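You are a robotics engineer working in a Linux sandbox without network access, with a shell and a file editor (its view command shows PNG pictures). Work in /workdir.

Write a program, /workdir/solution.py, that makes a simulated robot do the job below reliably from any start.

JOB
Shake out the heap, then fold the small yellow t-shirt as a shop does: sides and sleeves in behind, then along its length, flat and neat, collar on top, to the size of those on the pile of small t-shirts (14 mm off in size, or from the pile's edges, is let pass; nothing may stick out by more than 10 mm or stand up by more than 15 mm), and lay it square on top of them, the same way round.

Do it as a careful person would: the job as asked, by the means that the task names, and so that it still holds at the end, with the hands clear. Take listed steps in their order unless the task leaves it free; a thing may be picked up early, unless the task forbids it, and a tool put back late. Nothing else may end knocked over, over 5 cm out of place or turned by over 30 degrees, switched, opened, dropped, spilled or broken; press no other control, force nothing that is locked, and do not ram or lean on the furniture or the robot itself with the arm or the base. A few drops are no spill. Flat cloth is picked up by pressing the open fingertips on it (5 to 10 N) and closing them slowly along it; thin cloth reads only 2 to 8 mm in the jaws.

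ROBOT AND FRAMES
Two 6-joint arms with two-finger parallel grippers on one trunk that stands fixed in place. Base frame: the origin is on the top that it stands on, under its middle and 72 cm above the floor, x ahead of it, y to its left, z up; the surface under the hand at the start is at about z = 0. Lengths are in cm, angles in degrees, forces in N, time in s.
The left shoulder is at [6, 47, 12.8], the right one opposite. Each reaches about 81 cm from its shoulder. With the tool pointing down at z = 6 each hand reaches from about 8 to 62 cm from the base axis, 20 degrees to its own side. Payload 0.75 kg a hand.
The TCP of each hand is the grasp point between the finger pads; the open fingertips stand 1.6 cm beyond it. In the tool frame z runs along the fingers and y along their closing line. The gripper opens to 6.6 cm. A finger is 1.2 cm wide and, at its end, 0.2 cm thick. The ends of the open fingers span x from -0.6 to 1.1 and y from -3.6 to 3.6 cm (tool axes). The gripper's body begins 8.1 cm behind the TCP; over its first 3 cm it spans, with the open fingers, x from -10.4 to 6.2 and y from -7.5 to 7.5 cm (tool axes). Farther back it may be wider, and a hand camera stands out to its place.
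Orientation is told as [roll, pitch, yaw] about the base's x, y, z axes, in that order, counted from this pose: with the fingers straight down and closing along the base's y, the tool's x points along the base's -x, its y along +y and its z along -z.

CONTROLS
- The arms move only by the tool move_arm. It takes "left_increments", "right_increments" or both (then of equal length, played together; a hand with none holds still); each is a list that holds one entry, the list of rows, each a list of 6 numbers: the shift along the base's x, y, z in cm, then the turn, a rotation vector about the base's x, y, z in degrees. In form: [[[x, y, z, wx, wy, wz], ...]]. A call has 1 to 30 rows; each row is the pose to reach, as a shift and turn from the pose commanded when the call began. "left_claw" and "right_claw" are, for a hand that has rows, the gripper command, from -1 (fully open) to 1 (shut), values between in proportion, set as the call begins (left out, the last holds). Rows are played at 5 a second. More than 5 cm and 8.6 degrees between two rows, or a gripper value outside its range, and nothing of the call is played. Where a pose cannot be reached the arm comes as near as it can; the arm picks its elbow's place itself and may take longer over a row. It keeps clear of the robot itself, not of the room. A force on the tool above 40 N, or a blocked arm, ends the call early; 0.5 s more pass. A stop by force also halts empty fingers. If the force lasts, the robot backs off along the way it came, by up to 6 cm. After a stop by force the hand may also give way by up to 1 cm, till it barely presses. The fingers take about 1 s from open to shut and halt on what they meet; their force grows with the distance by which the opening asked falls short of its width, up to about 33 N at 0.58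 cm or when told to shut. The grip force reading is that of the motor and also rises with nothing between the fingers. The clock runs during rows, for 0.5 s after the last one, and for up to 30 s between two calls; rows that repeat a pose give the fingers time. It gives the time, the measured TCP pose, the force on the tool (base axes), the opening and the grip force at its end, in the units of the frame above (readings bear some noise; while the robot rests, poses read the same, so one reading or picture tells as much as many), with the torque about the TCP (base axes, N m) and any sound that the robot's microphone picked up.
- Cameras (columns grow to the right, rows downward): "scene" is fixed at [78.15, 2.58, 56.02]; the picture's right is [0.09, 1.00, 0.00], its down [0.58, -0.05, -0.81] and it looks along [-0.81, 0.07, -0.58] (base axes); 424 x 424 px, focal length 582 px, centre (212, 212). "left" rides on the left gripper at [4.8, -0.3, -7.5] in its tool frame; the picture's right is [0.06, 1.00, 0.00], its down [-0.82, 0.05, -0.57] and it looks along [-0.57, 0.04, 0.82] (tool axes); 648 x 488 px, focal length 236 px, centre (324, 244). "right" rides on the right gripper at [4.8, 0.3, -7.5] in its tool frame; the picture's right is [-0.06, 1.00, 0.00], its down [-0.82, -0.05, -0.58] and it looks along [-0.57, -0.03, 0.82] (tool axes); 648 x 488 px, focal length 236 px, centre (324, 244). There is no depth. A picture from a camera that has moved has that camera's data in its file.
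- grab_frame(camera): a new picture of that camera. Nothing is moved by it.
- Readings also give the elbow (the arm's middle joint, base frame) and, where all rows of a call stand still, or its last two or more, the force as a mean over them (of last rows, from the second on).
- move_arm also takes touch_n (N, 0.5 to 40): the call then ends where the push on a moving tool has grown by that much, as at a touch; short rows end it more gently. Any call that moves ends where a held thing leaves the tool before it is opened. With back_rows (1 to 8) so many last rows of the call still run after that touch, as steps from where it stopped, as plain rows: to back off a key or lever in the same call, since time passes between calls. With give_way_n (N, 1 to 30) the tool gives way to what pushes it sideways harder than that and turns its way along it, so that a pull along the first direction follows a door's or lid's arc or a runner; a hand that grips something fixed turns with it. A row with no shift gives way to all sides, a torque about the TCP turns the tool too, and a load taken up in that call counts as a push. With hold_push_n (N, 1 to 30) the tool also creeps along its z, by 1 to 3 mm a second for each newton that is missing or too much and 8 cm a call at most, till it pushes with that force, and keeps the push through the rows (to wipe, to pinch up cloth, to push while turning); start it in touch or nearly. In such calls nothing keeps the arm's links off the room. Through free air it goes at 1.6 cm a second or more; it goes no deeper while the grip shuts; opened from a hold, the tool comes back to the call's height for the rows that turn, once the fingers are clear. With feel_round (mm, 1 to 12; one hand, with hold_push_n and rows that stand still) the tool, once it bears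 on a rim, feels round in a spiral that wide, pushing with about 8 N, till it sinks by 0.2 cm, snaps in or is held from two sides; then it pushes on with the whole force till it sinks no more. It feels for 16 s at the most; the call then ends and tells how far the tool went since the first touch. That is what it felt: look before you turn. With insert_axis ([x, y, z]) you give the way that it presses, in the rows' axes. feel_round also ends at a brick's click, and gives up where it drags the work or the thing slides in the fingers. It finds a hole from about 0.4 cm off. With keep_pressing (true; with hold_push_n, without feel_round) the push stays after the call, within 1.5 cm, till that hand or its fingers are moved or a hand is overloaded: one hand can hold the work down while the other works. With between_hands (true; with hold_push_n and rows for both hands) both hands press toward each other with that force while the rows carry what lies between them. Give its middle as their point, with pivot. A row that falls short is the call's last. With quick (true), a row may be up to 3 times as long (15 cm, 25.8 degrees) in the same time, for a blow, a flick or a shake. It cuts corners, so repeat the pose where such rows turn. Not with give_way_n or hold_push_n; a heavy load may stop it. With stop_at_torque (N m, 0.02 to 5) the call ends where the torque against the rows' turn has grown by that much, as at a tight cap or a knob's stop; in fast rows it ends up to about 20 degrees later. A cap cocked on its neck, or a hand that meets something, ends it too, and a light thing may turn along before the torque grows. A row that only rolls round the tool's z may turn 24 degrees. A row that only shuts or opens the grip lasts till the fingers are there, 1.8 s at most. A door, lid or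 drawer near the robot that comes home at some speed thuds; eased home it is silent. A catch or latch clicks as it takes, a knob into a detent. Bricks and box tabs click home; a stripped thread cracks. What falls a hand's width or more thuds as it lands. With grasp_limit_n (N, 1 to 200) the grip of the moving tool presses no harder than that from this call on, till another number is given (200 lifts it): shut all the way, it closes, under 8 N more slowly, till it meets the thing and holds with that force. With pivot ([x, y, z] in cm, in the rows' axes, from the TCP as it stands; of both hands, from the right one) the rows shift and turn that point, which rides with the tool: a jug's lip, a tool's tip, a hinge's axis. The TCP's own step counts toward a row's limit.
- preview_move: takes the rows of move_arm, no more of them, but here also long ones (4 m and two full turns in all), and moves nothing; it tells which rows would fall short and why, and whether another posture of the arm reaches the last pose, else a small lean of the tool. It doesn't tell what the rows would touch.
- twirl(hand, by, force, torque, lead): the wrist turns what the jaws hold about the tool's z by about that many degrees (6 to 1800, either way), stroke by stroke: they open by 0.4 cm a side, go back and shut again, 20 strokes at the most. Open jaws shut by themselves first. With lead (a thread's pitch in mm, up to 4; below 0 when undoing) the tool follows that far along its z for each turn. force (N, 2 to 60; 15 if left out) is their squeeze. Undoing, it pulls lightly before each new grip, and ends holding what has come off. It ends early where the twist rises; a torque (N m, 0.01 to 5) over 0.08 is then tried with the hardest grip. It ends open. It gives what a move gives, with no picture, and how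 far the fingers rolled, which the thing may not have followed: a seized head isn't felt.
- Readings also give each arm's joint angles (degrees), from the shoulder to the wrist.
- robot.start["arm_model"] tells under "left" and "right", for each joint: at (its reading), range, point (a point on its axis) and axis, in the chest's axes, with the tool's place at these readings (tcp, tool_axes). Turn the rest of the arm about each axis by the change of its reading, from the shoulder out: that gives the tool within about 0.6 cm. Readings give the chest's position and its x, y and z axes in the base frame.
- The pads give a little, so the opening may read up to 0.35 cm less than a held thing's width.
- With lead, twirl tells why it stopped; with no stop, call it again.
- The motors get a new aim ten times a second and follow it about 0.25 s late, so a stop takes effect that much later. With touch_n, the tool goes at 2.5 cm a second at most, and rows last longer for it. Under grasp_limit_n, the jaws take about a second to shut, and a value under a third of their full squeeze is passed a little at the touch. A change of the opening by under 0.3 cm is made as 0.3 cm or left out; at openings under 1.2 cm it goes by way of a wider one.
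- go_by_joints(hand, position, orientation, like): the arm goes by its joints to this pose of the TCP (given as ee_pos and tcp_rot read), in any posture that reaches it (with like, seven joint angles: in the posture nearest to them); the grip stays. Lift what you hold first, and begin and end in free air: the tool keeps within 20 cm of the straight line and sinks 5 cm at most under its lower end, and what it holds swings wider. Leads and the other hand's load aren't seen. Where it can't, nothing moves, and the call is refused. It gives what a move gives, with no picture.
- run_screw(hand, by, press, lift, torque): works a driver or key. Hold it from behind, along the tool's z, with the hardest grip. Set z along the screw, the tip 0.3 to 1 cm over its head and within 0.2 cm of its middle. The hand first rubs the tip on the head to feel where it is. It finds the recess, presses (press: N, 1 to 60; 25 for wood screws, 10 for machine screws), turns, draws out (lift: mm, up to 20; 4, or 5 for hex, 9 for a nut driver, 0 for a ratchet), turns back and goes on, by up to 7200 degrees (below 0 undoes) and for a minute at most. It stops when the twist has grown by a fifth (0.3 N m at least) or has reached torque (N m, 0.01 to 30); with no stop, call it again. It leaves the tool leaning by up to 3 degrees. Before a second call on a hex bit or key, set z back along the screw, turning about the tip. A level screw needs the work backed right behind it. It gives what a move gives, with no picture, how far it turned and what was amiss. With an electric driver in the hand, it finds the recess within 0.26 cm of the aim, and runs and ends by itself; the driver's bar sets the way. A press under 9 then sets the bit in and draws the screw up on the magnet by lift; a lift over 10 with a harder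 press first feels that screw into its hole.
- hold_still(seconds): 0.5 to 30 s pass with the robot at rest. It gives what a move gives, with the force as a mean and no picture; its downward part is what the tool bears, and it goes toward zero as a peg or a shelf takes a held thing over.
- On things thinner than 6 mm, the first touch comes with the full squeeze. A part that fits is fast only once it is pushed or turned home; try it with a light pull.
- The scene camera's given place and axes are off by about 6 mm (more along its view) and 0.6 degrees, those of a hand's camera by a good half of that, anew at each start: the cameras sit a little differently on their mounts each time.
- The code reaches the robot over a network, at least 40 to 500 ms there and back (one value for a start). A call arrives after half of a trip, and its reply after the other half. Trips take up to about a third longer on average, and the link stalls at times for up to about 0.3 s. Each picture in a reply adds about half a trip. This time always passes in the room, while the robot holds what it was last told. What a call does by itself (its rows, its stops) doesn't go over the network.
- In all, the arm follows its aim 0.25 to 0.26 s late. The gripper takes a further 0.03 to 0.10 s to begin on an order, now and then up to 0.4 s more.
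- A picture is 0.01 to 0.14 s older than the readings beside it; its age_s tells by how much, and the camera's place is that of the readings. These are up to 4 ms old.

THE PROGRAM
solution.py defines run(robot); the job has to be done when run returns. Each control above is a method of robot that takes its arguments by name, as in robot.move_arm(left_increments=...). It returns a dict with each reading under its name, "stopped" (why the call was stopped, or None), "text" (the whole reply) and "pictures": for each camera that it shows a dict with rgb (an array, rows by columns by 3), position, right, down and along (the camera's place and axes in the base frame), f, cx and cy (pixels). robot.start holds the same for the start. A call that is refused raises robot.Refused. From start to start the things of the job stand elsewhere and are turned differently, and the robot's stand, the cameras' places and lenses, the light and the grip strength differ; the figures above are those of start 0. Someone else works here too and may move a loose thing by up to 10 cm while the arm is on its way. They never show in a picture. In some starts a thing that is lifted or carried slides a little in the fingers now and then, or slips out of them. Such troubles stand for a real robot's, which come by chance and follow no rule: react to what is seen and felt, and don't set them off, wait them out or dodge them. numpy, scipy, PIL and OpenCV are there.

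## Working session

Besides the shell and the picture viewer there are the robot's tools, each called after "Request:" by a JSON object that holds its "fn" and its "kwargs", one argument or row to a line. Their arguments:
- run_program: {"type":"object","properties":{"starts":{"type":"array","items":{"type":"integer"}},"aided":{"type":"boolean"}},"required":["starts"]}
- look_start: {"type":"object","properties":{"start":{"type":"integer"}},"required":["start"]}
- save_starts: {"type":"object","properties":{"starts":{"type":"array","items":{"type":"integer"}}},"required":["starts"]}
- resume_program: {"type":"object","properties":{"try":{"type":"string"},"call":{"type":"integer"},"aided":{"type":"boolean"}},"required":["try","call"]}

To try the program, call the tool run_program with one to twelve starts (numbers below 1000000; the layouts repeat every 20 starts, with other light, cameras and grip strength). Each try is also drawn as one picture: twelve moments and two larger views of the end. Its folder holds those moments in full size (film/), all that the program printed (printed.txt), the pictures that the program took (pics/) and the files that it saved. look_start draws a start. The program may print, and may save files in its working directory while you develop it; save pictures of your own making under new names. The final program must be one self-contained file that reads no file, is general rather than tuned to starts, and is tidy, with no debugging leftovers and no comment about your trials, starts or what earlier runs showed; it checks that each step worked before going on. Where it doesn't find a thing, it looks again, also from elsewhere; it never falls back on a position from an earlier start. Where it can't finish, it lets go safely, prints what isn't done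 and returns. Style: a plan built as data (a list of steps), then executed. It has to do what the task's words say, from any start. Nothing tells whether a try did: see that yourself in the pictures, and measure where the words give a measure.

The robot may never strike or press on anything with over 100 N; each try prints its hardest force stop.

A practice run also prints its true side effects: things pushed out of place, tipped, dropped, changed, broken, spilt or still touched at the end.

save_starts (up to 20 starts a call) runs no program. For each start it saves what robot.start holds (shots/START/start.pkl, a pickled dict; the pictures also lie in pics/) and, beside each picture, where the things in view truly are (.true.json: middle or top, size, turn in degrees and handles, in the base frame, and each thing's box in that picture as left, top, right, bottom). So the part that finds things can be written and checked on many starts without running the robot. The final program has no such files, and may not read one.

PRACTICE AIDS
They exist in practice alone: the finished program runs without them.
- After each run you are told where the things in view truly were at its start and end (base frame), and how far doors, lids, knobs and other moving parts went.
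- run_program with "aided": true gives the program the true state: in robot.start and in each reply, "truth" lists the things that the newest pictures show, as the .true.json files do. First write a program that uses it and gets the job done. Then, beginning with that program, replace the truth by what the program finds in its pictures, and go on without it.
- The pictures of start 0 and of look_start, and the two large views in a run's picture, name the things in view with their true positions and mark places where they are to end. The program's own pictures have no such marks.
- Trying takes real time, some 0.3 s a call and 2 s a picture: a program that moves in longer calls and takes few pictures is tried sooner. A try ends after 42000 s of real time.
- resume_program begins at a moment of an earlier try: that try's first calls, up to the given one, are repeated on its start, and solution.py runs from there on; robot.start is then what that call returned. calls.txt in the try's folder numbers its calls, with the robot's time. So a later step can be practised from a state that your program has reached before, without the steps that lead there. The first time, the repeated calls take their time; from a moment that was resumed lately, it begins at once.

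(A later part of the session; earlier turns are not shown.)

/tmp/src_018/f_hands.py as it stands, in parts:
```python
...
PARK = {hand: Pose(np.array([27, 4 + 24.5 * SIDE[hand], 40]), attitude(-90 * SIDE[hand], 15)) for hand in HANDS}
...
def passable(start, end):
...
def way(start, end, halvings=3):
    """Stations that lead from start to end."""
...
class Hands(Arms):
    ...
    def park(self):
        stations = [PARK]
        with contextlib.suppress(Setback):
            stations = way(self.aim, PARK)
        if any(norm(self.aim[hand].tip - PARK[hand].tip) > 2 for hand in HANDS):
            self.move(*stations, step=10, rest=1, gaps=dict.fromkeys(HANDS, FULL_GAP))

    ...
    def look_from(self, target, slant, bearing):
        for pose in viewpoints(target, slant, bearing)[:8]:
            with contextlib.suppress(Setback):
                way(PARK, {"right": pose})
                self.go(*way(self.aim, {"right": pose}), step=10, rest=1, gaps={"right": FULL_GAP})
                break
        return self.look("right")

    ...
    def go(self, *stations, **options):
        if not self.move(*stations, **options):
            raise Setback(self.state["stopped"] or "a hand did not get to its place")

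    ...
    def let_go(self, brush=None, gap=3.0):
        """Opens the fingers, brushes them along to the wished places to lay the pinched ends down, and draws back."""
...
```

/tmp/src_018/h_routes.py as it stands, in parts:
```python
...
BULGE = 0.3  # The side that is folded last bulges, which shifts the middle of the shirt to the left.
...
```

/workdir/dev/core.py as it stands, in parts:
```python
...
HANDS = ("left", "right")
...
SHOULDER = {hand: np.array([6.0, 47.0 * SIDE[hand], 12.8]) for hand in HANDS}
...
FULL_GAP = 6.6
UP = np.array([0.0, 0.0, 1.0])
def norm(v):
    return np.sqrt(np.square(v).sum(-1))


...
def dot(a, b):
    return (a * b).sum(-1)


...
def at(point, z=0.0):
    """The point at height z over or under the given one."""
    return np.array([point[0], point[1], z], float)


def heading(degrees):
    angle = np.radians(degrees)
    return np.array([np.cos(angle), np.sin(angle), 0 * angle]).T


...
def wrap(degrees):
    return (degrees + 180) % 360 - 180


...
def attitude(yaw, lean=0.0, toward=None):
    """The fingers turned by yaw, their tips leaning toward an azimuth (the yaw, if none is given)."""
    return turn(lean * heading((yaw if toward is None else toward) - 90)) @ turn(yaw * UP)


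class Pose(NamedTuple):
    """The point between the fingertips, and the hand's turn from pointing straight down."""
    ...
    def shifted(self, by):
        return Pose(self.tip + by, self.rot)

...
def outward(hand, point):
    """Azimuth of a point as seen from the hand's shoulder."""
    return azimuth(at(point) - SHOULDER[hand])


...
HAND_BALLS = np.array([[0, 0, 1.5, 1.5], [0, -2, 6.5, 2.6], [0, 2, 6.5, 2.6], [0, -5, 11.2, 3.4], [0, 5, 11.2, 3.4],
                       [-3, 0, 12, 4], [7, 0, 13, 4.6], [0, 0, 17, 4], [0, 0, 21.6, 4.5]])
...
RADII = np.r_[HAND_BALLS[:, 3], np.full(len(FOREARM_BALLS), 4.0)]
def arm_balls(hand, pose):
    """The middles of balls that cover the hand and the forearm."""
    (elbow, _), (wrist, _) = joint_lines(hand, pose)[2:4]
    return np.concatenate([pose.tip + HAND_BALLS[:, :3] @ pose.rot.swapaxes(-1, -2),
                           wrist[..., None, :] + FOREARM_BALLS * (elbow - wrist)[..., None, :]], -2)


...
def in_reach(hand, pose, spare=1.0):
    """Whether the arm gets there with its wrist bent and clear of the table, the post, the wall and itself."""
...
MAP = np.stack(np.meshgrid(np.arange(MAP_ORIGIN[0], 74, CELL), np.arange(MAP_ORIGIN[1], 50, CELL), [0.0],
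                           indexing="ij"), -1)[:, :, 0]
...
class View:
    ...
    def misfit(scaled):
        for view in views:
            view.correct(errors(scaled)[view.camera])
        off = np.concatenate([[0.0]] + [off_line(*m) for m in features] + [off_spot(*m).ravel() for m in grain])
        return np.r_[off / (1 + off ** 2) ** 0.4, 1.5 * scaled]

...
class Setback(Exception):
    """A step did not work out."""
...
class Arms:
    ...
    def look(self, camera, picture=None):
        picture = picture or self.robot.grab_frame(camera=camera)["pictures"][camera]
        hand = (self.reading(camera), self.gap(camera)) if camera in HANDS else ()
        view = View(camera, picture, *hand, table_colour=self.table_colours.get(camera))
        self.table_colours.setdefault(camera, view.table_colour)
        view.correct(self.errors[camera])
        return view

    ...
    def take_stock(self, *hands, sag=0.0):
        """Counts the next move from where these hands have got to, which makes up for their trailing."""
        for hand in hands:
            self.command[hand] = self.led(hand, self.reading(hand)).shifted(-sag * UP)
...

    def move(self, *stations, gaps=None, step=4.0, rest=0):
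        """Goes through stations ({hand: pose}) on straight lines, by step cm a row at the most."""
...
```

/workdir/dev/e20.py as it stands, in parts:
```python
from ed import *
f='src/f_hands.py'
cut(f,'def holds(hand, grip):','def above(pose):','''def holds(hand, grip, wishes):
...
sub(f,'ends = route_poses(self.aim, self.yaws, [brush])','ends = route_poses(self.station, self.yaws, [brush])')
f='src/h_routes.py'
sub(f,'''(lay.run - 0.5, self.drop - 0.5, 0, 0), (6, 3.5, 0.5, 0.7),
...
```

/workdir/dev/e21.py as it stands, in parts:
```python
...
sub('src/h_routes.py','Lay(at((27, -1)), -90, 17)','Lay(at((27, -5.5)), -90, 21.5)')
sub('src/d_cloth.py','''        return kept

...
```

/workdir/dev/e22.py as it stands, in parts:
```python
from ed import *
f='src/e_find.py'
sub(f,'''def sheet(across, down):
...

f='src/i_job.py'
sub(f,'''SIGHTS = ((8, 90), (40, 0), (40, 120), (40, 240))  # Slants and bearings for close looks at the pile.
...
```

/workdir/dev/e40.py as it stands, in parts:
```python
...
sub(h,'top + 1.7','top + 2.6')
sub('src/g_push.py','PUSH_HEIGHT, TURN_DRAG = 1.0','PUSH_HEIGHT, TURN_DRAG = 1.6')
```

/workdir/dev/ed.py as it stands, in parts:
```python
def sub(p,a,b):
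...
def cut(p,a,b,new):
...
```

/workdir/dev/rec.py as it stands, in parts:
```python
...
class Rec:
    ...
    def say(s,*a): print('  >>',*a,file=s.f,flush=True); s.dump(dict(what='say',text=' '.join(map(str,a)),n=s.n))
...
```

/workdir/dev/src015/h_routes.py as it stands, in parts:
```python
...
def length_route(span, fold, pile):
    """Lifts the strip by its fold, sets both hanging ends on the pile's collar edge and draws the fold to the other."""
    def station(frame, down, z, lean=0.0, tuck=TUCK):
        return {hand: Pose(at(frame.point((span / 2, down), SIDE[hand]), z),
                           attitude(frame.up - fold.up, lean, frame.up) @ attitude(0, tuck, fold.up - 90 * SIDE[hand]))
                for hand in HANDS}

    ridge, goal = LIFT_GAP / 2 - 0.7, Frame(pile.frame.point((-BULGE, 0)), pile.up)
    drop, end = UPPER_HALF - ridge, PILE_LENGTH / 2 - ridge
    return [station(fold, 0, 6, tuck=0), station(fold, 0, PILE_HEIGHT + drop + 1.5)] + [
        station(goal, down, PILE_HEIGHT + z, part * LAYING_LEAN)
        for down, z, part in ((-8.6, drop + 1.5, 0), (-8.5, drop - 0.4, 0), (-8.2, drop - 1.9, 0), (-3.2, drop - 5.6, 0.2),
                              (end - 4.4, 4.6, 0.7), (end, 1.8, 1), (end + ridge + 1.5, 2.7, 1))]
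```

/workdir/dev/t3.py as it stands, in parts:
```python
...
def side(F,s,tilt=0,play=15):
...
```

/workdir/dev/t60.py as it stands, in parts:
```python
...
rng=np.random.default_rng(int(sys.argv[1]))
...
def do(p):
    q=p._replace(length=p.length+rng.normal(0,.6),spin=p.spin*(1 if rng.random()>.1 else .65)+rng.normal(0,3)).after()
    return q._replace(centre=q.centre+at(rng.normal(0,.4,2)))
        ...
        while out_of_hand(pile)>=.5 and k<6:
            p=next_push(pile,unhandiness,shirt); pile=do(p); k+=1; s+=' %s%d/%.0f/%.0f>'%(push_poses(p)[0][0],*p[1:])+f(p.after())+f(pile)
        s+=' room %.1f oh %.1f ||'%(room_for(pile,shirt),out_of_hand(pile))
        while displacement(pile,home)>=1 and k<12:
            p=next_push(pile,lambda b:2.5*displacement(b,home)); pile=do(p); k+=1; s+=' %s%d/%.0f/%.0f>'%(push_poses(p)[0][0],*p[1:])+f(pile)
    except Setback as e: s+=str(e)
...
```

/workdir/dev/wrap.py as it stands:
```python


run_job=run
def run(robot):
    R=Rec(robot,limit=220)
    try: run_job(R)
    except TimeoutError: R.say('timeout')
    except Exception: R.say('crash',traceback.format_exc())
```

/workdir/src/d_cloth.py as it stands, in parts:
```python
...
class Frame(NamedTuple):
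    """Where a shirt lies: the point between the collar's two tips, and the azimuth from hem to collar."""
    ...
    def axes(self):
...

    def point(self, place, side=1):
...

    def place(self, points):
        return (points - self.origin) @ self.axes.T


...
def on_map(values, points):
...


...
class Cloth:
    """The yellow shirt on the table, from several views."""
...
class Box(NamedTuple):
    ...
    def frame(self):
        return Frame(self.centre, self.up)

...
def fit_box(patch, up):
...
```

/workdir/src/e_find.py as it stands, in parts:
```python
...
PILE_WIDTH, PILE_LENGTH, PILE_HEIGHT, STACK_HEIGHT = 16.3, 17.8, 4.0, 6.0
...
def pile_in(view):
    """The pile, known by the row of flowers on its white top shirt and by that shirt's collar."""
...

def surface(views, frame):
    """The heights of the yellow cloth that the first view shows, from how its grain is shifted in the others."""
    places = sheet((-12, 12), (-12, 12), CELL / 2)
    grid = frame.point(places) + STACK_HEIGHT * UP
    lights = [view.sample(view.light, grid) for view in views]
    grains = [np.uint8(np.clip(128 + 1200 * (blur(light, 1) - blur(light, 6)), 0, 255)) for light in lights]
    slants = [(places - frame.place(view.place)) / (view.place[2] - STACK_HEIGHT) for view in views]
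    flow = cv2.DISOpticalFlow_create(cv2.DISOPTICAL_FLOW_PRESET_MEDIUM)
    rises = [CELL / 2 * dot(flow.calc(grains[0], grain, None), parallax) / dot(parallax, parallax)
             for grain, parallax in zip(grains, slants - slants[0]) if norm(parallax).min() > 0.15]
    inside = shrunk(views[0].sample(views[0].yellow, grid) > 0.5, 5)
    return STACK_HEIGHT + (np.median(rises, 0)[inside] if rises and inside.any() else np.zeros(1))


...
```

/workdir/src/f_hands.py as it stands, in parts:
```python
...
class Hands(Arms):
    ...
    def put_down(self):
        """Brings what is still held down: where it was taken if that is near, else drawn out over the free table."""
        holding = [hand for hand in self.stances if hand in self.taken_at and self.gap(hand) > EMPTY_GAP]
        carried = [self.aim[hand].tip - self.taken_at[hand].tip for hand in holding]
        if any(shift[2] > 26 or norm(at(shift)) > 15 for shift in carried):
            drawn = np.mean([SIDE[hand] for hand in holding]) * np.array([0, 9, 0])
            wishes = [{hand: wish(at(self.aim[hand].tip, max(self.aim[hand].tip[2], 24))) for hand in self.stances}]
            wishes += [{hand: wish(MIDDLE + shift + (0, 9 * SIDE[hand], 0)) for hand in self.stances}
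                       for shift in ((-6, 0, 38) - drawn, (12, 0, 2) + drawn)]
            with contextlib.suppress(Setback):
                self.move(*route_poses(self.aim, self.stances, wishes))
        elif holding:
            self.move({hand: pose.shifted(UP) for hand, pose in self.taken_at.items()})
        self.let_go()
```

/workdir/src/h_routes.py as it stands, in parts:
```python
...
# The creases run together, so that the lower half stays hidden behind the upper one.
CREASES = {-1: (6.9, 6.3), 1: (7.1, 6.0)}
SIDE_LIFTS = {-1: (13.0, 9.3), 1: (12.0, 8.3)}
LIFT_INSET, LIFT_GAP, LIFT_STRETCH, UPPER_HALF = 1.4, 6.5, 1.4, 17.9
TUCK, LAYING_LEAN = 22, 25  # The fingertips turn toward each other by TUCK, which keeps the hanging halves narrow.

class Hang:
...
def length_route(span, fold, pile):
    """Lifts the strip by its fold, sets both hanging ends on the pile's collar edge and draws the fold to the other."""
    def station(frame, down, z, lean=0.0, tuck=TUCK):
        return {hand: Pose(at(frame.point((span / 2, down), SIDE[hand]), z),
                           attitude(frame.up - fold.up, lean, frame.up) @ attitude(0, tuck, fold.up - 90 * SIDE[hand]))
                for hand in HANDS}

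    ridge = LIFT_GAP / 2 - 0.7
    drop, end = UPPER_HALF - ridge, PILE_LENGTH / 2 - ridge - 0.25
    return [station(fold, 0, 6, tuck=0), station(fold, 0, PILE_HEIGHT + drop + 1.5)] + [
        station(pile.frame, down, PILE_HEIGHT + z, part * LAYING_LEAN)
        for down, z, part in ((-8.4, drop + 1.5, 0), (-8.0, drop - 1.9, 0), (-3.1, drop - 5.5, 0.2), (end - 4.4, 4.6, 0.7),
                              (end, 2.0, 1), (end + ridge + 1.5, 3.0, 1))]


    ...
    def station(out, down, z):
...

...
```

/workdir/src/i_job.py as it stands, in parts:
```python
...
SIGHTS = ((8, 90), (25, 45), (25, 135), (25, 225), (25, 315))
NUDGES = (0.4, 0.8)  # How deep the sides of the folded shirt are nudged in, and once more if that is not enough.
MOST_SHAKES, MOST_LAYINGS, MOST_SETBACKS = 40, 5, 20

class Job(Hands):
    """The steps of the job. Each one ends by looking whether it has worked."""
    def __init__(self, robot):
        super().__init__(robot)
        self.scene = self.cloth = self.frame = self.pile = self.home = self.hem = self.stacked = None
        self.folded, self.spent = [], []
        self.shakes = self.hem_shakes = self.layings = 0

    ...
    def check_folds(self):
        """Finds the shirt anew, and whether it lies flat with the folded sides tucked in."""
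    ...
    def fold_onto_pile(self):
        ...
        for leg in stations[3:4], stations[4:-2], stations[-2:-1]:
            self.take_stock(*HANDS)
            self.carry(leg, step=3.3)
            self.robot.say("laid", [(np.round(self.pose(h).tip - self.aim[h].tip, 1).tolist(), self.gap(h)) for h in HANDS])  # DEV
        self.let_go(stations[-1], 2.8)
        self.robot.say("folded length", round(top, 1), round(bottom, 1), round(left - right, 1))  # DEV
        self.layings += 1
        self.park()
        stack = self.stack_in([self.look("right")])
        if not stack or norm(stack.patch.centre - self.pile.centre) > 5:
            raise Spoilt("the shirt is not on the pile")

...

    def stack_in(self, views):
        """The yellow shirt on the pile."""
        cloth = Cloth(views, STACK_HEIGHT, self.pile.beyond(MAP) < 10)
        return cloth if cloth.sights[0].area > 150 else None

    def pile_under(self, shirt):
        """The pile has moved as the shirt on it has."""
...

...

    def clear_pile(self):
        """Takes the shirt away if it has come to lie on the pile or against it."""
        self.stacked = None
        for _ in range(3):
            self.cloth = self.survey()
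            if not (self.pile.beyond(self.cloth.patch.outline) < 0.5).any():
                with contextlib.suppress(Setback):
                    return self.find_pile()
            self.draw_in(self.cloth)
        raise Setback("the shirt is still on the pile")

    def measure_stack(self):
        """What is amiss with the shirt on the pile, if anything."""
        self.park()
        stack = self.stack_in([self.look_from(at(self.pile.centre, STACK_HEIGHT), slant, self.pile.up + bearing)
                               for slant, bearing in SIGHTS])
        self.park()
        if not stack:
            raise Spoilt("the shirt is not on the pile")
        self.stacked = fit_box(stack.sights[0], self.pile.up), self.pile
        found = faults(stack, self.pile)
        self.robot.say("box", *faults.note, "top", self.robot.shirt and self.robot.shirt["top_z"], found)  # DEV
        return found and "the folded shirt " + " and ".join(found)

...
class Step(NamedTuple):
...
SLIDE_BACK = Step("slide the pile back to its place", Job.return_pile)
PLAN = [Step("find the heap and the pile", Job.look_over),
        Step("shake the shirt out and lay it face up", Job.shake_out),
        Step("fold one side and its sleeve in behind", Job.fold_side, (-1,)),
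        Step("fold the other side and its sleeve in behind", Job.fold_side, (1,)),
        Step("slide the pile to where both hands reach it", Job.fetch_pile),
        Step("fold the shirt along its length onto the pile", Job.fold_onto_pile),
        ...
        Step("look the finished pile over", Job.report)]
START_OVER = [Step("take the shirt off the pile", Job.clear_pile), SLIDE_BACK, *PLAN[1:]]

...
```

View /workdir/view/a.jpg

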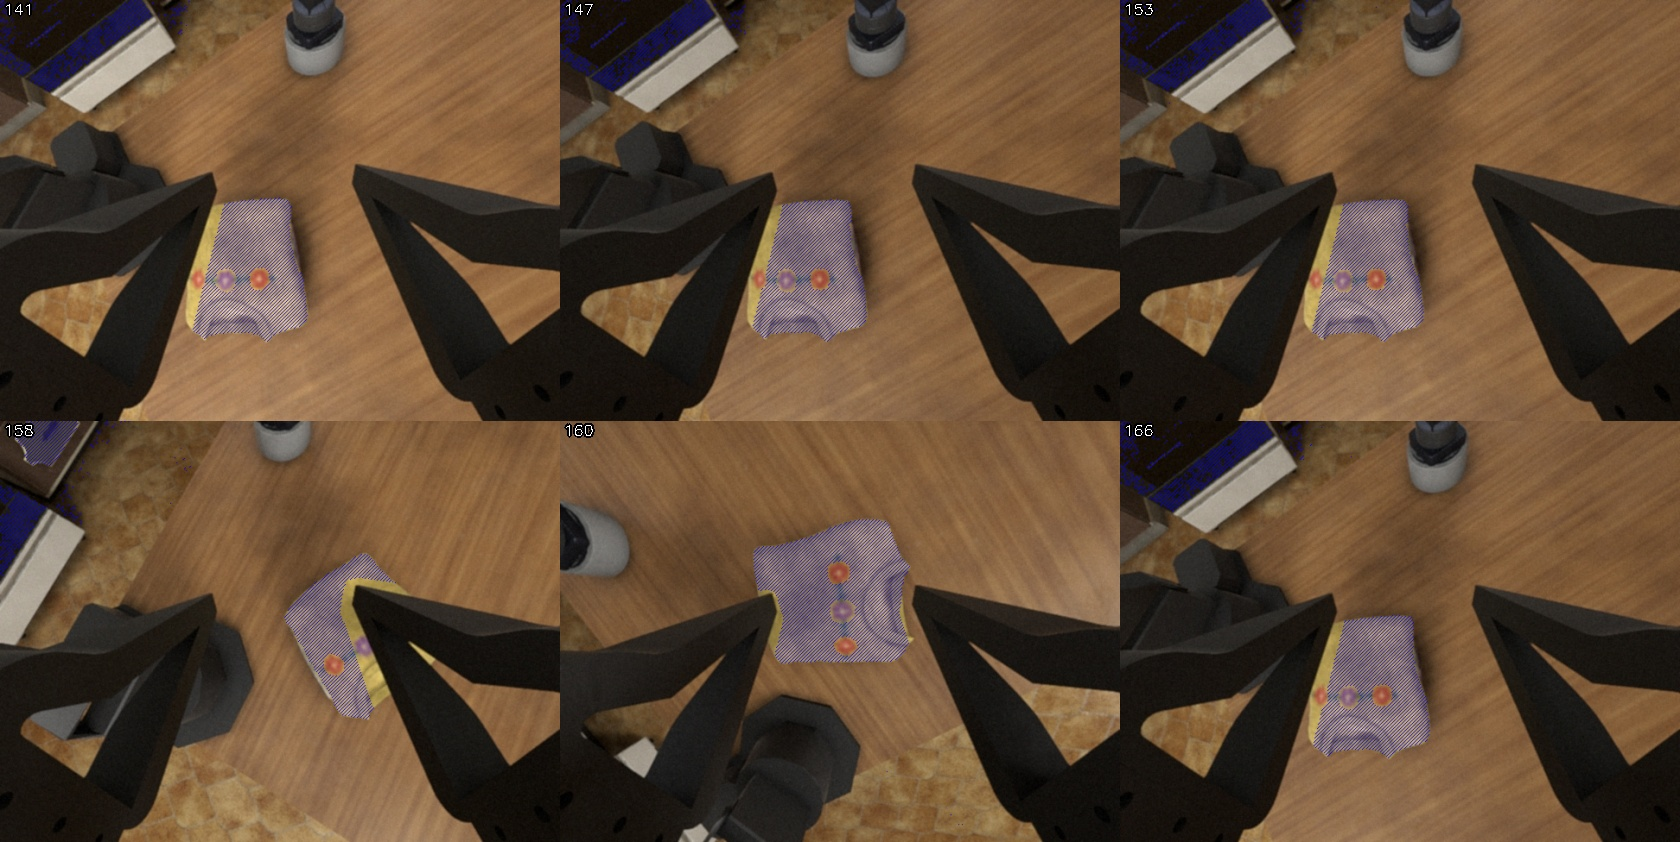

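```bash
cd /workdir && cat > src/g_push.py <<'EOF'


# ---------------------------------------------------------------- sliding the pile

PUSH_HEIGHT, TURN_DRAG = 1.3, 27.0
PUSH_TWIST = 4.5  # Degrees by which the wrist yields to a push across the arm.
FOOT_ROOM, SHOULDER_ROOM = 13.8, 10.5  # How far the pile and a pushing hand stay from the axis of the arm's stand.
# The arcs to choose from: quarter turns from the collar's direction to the hand's, length, turn, and slant to the hand.
ARCS = np.array([arc for arc in itertools.product(range(4), np.arange(2.5, 32, 1.25), range(-50, 51, 5), (-8, 0, 8))
                 if abs(arc[2]) < 4.5 * arc[1]])
EFFORTS = 1.5 + (ARCS[:, 0] == 2) / 2 + ARCS[:, 1] / 40 + (ARCS[:, 2] / ARCS[:, 1] / 6) ** 2 + abs(ARCS[:, 3]) / 25
RIM = np.array(list(itertools.product((-1, 0, 1), repeat=2))) * (PILE_WIDTH, PILE_LENGTH) / 2


class Push(NamedTuple):
    """Two fingertips, held square to one side of the pile, slide it along an arc."""
    pile: Box
    quarter: int
    length: float
    spin: float
    slant: float

    def after(self, part=1.0):
        """The pile after so much of the way. Takes many arcs at once."""
        chord = part * self.length * np.sinc(part * self.spin / 360)
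        course = heading(self.pile.up + 90 * self.quarter + self.slant + part * self.spin / 2)
        return self.pile._replace(centre=self.pile.centre + (chord * course.T).T, up=self.pile.up + part * self.spin)

    def touch(self, part, back):
        """Where the fingertips stand when they are so far back from the pile, and the azimuth in which they face it."""
        pile = self.after(part)
        facing, depth = pile.up + 90 * self.quarter, pile.width if self.quarter % 2 else pile.length
        lever = TURN_DRAG * np.radians(self.spin) / self.length + depth / 2 * np.radians(self.slant)
        return pile.centre - (depth / 2 + back) * heading(facing) + lever * heading(facing - 90), facing


def push_poses(push):
    """A hand, its way to the pile, and its stations: low before the pile, along the arc, back from it and up."""
    for lean, hand, flip in itertools.product((22, 15), HANDS[::-1], (0, 180)):
        def pose(part, back, z):
            tip, facing = push.touch(part, back)
            twist = PUSH_TWIST * np.sin(np.radians(facing - outward(hand, tip)))
            return Pose(at(tip, z), attitude(facing + flip - twist, lean, facing))

        def fits(pose):
            room = norm((arm_balls(hand, pose) - SHOULDER[hand])[:, :2]) - RADII
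            return room[:len(HAND_BALLS)].min() > SHOULDER_ROOM and in_reach(hand, pose)

        poses = [pose(0, 3.5, 13), pose(0, 3, 4), pose(0, 2.5, PUSH_HEIGHT),
                 *(pose(part, 0, PUSH_HEIGHT) for part in np.linspace(0, 1, 7)), pose(1, 2.5, 1.5), pose(1, 5, 13)]
        if all(map(fits, poses)) and all(passable({hand: a}, {hand: b}) for a, b in zip(poses, poses[1:])):
            with contextlib.suppress(Setback):
                way(PARK, {hand: poses[-1]})
                return hand, way(PARK, {hand: poses[0]}), [{hand: p} for p in poses[1:]]
    return None


def room_for(pile, shirt):
    """How far the pile stays from the patch of the shirt on the table, if there is one."""
    return -np.max([on_map(shirt.depth, pile.frame.point(place)) for place in RIM], 0) if shirt else np.inf


def crowding(pile):
    """By how much the pile is too near to the right arm's stand."""
    return np.maximum(FOOT_ROOM - pile.beyond(SHOULDER["right"]), 0)


def next_push(pile, misfit, shirt, barred):
    """The first of the one or two pushes that do most against the misfit (a function of piles) with the least effort."""
    def costs(pile):
        ends = Push(pile, *ARCS.T).after()
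        free = (abs(ends.centre[:, :2] - (35, -29)) < (13, 19)).all(1) & (room_for(ends, shirt) > 3) & (crowding(ends) == 0)
        return np.where(free, EFFORTS + misfit(ends), np.inf)

    def possible(push):
        return (not shirt or on_map(shirt.depth, push.touch(0, 3)[0]) < -1) and push_poses(push)

    plans, direct = [], costs(pile)
    for k in np.flatnonzero(np.isfinite(direct) & ~np.isin(ARCS[:, 0], barred)):
        first = Push(pile, *ARCS[k])
        plans.append((direct[k], first))
        if first.slant == 0:
            for then, arcs in zip(np.split(costs(first.after()), 4), np.split(ARCS, 4)):
                plans.append((EFFORTS[k] + then.min(), first, Push(first.after(), *arcs[then.argmin()])))
    for _, *pushes in sorted(plans, key=lambda plan: plan[0])[:3000]:
        if all(map(possible, pushes)):
            return pushes[0]
    raise Setback("no hand can slide the pile")


def out_of_hand(pile):
    """By how much the pile stands too far for the left hand, or too near to the trunk for the right one."""
    stretch = np.maximum(*(norm(pile.frame.point((4.5, down)) - at(SHOULDER["left"])) for down in (-9, 9.5)))
    return np.maximum(stretch - 68.3, 2 * (21 - pile.frame.point((-5.8, 9.5))[..., 0]))


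def unhandiness(pile):
    """How ill the pile stands for laying the shirt on it."""
    beyond = out_of_hand(pile)
    return (np.maximum(beyond, -2.5) / 2 + 3 * (beyond > 0) + np.interp(pile.centre[..., 0], (31, 36, 48), (0, 0.3, 12))
            + (wrap(pile.up - 18) / 22) ** 4)


def hindrance(pile):
    """How far the pile stands from a place beside the work area; under 1 it is out of the way."""
    return norm((pile.centre - (33, -32, 0)) / (9, 6, 1))


def displacement(pile, home):
    """How far the pile is out of its place; under 1 it is back."""
    return np.hypot(norm(pile.centre - home.centre) / 3.0, wrap(pile.up - home.up) / 20) + crowding(pile) / 1.5
EOF
cd dev; python3 - <<'EOF'
from ed import *
sub('src/d_cloth.py','return (points - self.origin) @ self.axes.T','return dot((points - self.origin)[..., None, :], self.axes)')
sub('src/h_routes.py','CREASES = {-1: (6.9, 6.3), 1: (7.1, 6.0)}','CREASES = {-1: (7.0, 6.4), 1: (7.15, 6.1)}')
sub('src/h_routes.py','''TUCK, LAYING_LEAN''','''BULGE = 0.15  # The side that is folded last bulges, which shifts the middle of the shirt to the left.
TUCK, LAYING_LEAN''')
sub('src/h_routes.py','''    ridge = LIFT_GAP / 2 - 0.7
''','''    ridge, goal = LIFT_GAP / 2 - 0.7, Frame(pile.frame.point((-BULGE, 0)), pile.up)
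''')
sub('src/h_routes.py','station(pile.frame, down, PILE_HEIGHT + z','station(goal, down, PILE_HEIGHT + z')
sub('src/f_hands.py','''            self.move({hand: pose.shifted(UP) for hand, pose in self.taken_at.items()})
        self.let_go()
''','''            self.move({hand: pose.shifted(UP) for hand, pose in self.taken_at.items()})
        self.let_go()
        if low := {hand: pose.shifted(9 * UP) for hand, pose in self.aim.items() if pose.tip[2] < 5}:
            self.move(low)
''')
sub('src/i_job.py','self.folded, self.spent = [], []','self.folded, self.spent, self.barred = [], [], []')
sub('src/i_job.py','''        stack = self.stack_in([self.look("right")])''','''        stack = stack_in([self.look("right")], self.pile.centre)''')
sub('src/i_job.py','''        stack = self.stack_in([self.look_from(at(self.pile.centre, STACK_HEIGHT), slant, self.pile.up + bearing)
                               for slant, bearing in SIGHTS])''','''        stack = stack_in([self.look_from(at(self.pile.centre, STACK_HEIGHT), slant, self.pile.up + bearing)
                          for slant, bearing in SIGHTS], self.pile.centre)''')
sub('src/e_find.py','''def surface(views, frame):''','''def stack_in(views, place):
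    """The yellow shirt on a pile that stands near that place."""
    cloth = Cloth(views, STACK_HEIGHT, norm(MAP - place) < 21)
    return cloth if cloth.sights[0].area > 150 else None


def surface(views, frame):''')
cut('src/i_job.py','    def stack_in(self, views):','    def clear_pile(self):','''    def pile_under(self, stack):
        """The pile has moved as the shirt on it has."""
        (was, pile), shirt = self.stacked, fit_box(stack.patch, self.pile.up)
        return pile._replace(centre=shirt.frame.point(was.frame.place(pile.centre)), up=pile.up + shirt.up - was.up)

    def pile_near(self, place, sight):
        view = self.look_from(at(place, PILE_HEIGHT), *sight)
        stack = self.stacked and stack_in([view], place)
        if stack and stack.patch.in_sight.mean() < 0.95:
            stack = stack_in([view, self.look_from(at(stack.patch.centre, PILE_HEIGHT), *sight)], stack.patch.centre)
        return self.pile_under(stack) if stack and stack.patch.in_sight.mean() > 0.85 else pile_in(view)

    def find_pile(self):
        """Looks at the pile from close by, and round about if it is not where it was."""
        self.park()
        places = [self.pile.centre] if self.pile else []
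        for place, sight in itertools.product(places + [at((32, y)) for y in (-30, -45, -15)], SIGHTS[:2]):
            if pile := self.pile_near(place, sight):
                self.pile = pile
                self.robot.say("pile", np.round(pile.centre[:2], 1), round(pile.up), [(t["centre"][:2], round(wrap(t["yaw"] + 90))) for k, t in sorted(self.robot.things.items())[::-1] if "folded" in k])  # DEV
                return
        raise Setback("the pile is not in sight")

    def slide_pile(self, there, misfit, shirt=None):
        """Pushes and looks till the pile is there. After a push that was held up, the next comes from another side."""
        for _ in range(MOST_PUSHES):
            if there(self.pile):
                return
            self.park()
            barred, self.barred = self.barred, []
            push = next_push(self.pile, misfit, shirt, barred)
            hand, approach, stations = push_poses(push)
            self.robot.say("push", hand, np.round(push.after().centre[:2], 1), round(push.after().up), "arc", [float(a) for a in push[1:]])  # DEV
            self.barred = [push.quarter]
            self.go(*approach, stations[0], step=9, rest=1, gaps={hand: FULL_GAP})
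            self.take_stock(hand)
            self.go(*stations[1:-2], step=2)
            self.pile, self.barred = push.after(), []
            self.go(*stations[-2:])
            self.find_pile()
        raise Setback("the pile does not get there")

    def fetch_pile(self):
        shirt = self.check_folds().patch
        self.find_pile()
        self.home = self.home or self.pile
        self.slide_pile(lambda pile: out_of_hand(pile) < 0.5, unhandiness, shirt)
        self.park()

    def set_pile_aside(self):
        if self.home:
            self.slide_pile(lambda pile: pile.centre[1] < -24, lambda pile: 2 * hindrance(pile), self.cloth.patch)

    def return_pile(self):
        if self.home:
            self.find_pile()
            self.slide_pile(lambda pile: displacement(pile, self.home) < 1, lambda pile: 3 * displacement(pile, self.home))

''')
sub('src/g_push.py','''    """How far the pile stands from a place beside the work area; under 1 it is out of the way."""''','''    """How far the pile stands from a place beside the work area."""''')
sub('src/i_job.py','MOST_SHAKES, MOST_LAYINGS, MOST_SETBACKS = 40, 5, 20','MOST_SHAKES, MOST_PUSHES, MOST_LAYINGS, MOST_SETBACKS = 40, 5, 5, 20')
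sub('src/i_job.py','''START_OVER = [Step("take the shirt off the pile", Job.clear_pile), SLIDE_BACK, *PLAN[1:]]''','''START_OVER = [Step("take the shirt off the pile", Job.clear_pile), Step("slide the pile aside", Job.set_pile_aside), *PLAN[1:]]''')
sub('dev/t60.py','next_push(pile,unhandiness,shirt)','next_push(pile,unhandiness,shirt,[])')
sub('dev/t60.py','next_push(pile,lambda b:2.5*displacement(b,home))','next_push(pile,lambda b:3*displacement(b,home),None,[])')
s=open('t60.py').read().replace("%s%d/%.0f/%.0f>","%s%d/%.0f/%.0f/%.0f>").replace("q=p._replace(length","q=p._replace(slant=p.slant*rng.random(),length"); open('t60.py','w').write(s)
EOF
cd ..; ./build.sh; cd dev; (OMP_NUM_THREADS=1 timeout 550 python3 t60.py 3 0 1 2 3 4 5 6 7 8 9 9 4 7 > /tmp/a.txt 2>&1 &  OMP_NUM_THREADS=1 timeout 550 python3 t60.py 4 10 11 12 13 14 15 16 17 18 19 17 4 7 > /tmp/b.txt 2>&1; wait); cat /tmp/a.txt /tmp/b.txt
```

```text
0 (29 -27 -22) r1/10/40/0>(29 -17 18)(29 -19 16) room 5.5 oh -1.5 || r3/9/-35/0>(30 -27 -9) 3s
1 (28 -42 -17) r1/25/45/-8>(29 -18 28)(27 -18 27) room 3.4 oh -0.6 || r3/26/-40/0>(35 -43 5) r2/5/-10/0>(29 -43 -5) 3s
2 (34 -41 15) r1/24/5/-8>(30 -18 20)(28 -19 23) room 4.6 oh -0.4 || r3/22/-10/0>(33 -39 10) 3s
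3 (28 -32 -7) r1/14/35/-8>(27 -19 28)(27 -18 28) room 3.4 oh -0.3 || r3/14/-25/-8>(28 -32 2) 3s
4 (27 -48 6) r1/29/5/0>(23 -19 11)(22 -19 12) r0/9/5/0>(30 -17 17)(30 -18 14) room 5.7 oh -1.7 || r3/29/-15/-8>(28 -47 -8) r1/10/15/0>(28 -36 3) r3/11/-5/8>(29 -46 3) 2s
5 (29 -29 32) r1/10/-10/0>(24 -20 22)(24 -19 20) r0/6/0/0>(30 -17 20)(30 -18 20) room 4.3 oh -3.1 || r2/6/5/0>(24 -20 28) r3/10/5/0>(29 -29 30) 3s
6 (30 -32 31) r1/12/-5/0>(24 -21 26)(24 -22 30) r0/8/-10/0>(31 -18 20)(31 -18 14) room 6.2 oh -0.8 || r2/6/5/0>(26 -19 19) r3/12/15/-8>(32 -30 39) 3s
7 (26 -41 18) r1/22/-20/0>(23 -19 -2)(22 -19 3) r0/9/20/0>(30 -17 23)(31 -17 20) room 3.6 oh -3.5 || r3/20/15/0>(40 -34 31) r2/12/-10/0>(28 -40 21) 2s
8 (30 -41 12) r1/22/0/0>(25 -19 12)(26 -19 10) r0/5/10/0>(31 -18 20)(31 -19 18) room 5.8 oh -1.4 || r2/6/-5/0>(26 -20 15) r3/21/-5/0>(31 -42 10) 3s
9 (31 -25 -37) r1/11/50/-8>(35 -15 13)(35 -14 13) room 2.6 oh -2.8 || l3/5/-5/0>(36 -19 8) r3/9/-30/0>(35 -27 -24) r2/4/-10/0>(31 -25 -29) 3s
9 (31 -25 -37) r1/11/50/-8>(35 -15 13)(34 -15 8) room 3.4 oh -0.8 || l3/4/0/0>(35 -19 9) r3/8/-30/0>(34 -27 -24) r2/4/-15/-8>(30 -26 -35) 3s
4 (27 -48 6) r1/29/5/0>(23 -19 11)(23 -20 10) r0/8/10/0>(30 -18 20)(29 -18 19) room 4.4 oh -2.9 || r3/30/-25/-8>(30 -46 -6) r1/8/0/0>(31 -39 -6) r3/9/5/-8>(31 -49 -1) r1/2/5/8>(31 -46 1) r2/2/0/8>(30 -46 2) r1/5/0/0>(30 -41 5) r3/6/-5/-8>(29 -47 -1) 1s
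7 (26 -41 18) r1/22/-20/0>(23 -19 -2)(21 -19 2) r0/9/15/0>(30 -18 17)(29 -18 18) room 4.2 oh -1.7 || r3/21/-5/0>(35 -38 11) r2/8/10/0>(28 -40 19) 2s
10 (36 -33 37) r1/16/-15/-8>(30 -18 22)(29 -18 24) room 3.8 oh -2.4 || r3/16/15/-8>(36 -32 40) 4s
11 (37 -31 -6) r1/15/30/0>(35 -16 24)(33 -15 31) room 1.5 oh -2.7 || r3/16/-35/0>(36 -31 -6) 3s
12 (29 -33 19) r1/14/0/0>(25 -20 19)(26 -22 16) r0/6/5/8>(31 -19 21)(31 -19 24) room 5.0 oh -1.2 || r3/12/-5/0>(36 -29 19) r2/8/0/8>(29 -32 17) 3s
13 (36 -43 -7) r1/26/30/0>(33 -17 23)(32 -17 24) room 3.9 oh -2.2 || r3/26/-30/0>(37 -43 -2) 3s
14 (36 -42 17) r1/25/-5/0>(30 -17 12)(30 -17 13) room 4.7 oh -2.0 || r3/25/5/0>(37 -42 14) 3s
15 (29 -41 -1) r1/25/10/-8>(31 -16 9)(27 -15 12) r0/6/0/-8>(33 -15 12)(32 -13 12) room 1.6 oh -4.5 || l3/5/-10/0>(32 -19 5) r3/21/-5/-8>(31 -40 -2) 3s
16 (34 -31 -31) r1/16/50/8>(33 -16 19)(35 -15 19) room 2.9 oh -2.7 || r3/18/-50/0>(33 -32 -29) 3s
17 (35 -26 -32) r1/11/50/8>(35 -15 18)(36 -14 19) room 2.3 oh -2.9 || r3/14/-40/8>(37 -29 -24) r2/2/-5/-8>(36 -28 -22) 3s
18 (35 -32 1) r1/15/20/0>(32 -17 21)(32 -16 21) room 3.0 oh -3.8 || r3/16/-20/0>(34 -33 -3) 3s
19 (29 -35 16) r1/16/0/0>(25 -20 16)(24 -19 20) r0/6/0/0>(30 -17 20)(30 -17 19) room 3.5 oh -3.7 || r3/18/-5/0>(35 -33 12) r2/6/5/8>(28 -35 15) 2s
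17 (35 -26 -32) r1/11/50/8>(35 -15 18)(36 -16 18) room 4.5 oh -0.9 || r3/11/-50/0>(34 -27 -33) 3s
4 (27 -48 6) r1/29/5/0>(23 -19 11)(23 -19 14) r0/8/5/0>(30 -17 19)(30 -18 21) room 4.9 oh -2.3 || r3/29/-25/-8>(33 -48 -5) r2/4/10/0>(30 -47 2) 2s
7 (26 -41 18) r1/22/-20/0>(23 -19 -2)(23 -18 -5) r0/8/25/0>(31 -17 20)(32 -18 19) room 4.6 oh -2.4 || r3/19/15/0>(40 -35 33) r2/14/-15/0>(28 -40 20) 2s
```

```bash
cd /workdir && ls && ls src dev && wc -l src/*.py && cat build.sh
```

```text
build.sh
dev
pics
runs
shots
solution.py
src
start0
view
dev:
__pycache__
cal.py
cal_004_start0.pkl
cal_004_start2.pkl
core.py
dry.sh
e1.py
e20.py
e21.py
e22.py
e40.py
e41.py
ed.py
ex.py
fake.py
fin.py
hang.py
k1.py
lib.py
lite.py
mk.py
mont.py
pin.py
pushes.pk
q.py
raw.py
rec.py
rt.py
s007.py
s010.py
s011.py
seq.py
set
show.py
src012
src013
src014
src015
t1.py
t10.py
t11.py
t12.py
t13.py
t14.py
t15.py
t2.py
t20.py
t21.py
t22.py
t23.py
t24.py
t25.py
t26.py
t27.py
t28.py
t29.py
t3.py
t30.py
t31.py
t32.py
t33.py
t34.py
t35.py
t36.py
t37.py
t38.py
t39.py
t4.py
t40.py
t41.py
t42.py
t43.py
t44.py
t45.py
t46.py
t47.py
t48.py
t49.py
t5.py
t50.py
t51.py
t52.py
t53.py
t54.py
t55.py
t56.py
t57.py
t58.py
t59.py
t6.py
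t60.py
t61.py
t62.py
t63.py
t64.py
t65.py
t66.py
t7.py
t8.py
t8b.py
t9.py
tr.py
vis.py
wrap.py

src:
a_base.py
b_see.py
c_move.py
d_cloth.py
e_find.py
f_hands.py
g_push.py
h_routes.py
i_job.py
  158 src/a_base.py
  198 src/b_see.py
  100 src/c_move.py
  201 src/d_cloth.py
  107 src/e_find.py
  253 src/f_hands.py
  111 src/g_push.py
  146 src/h_routes.py
  404 src/i_job.py
 1678 total
#!/bin/sh
# build.sh [final]
cd /workdir; cat src/[a-z]_*.py > dev/core.py
if [ "$1" = final ]; then grep -v '# DEV$' dev/core.py > solution.py
else (cat dev/core.py; sed '/^def load/,$d' dev/rec.py; cat dev/wrap.py) > solution.py; fi
```

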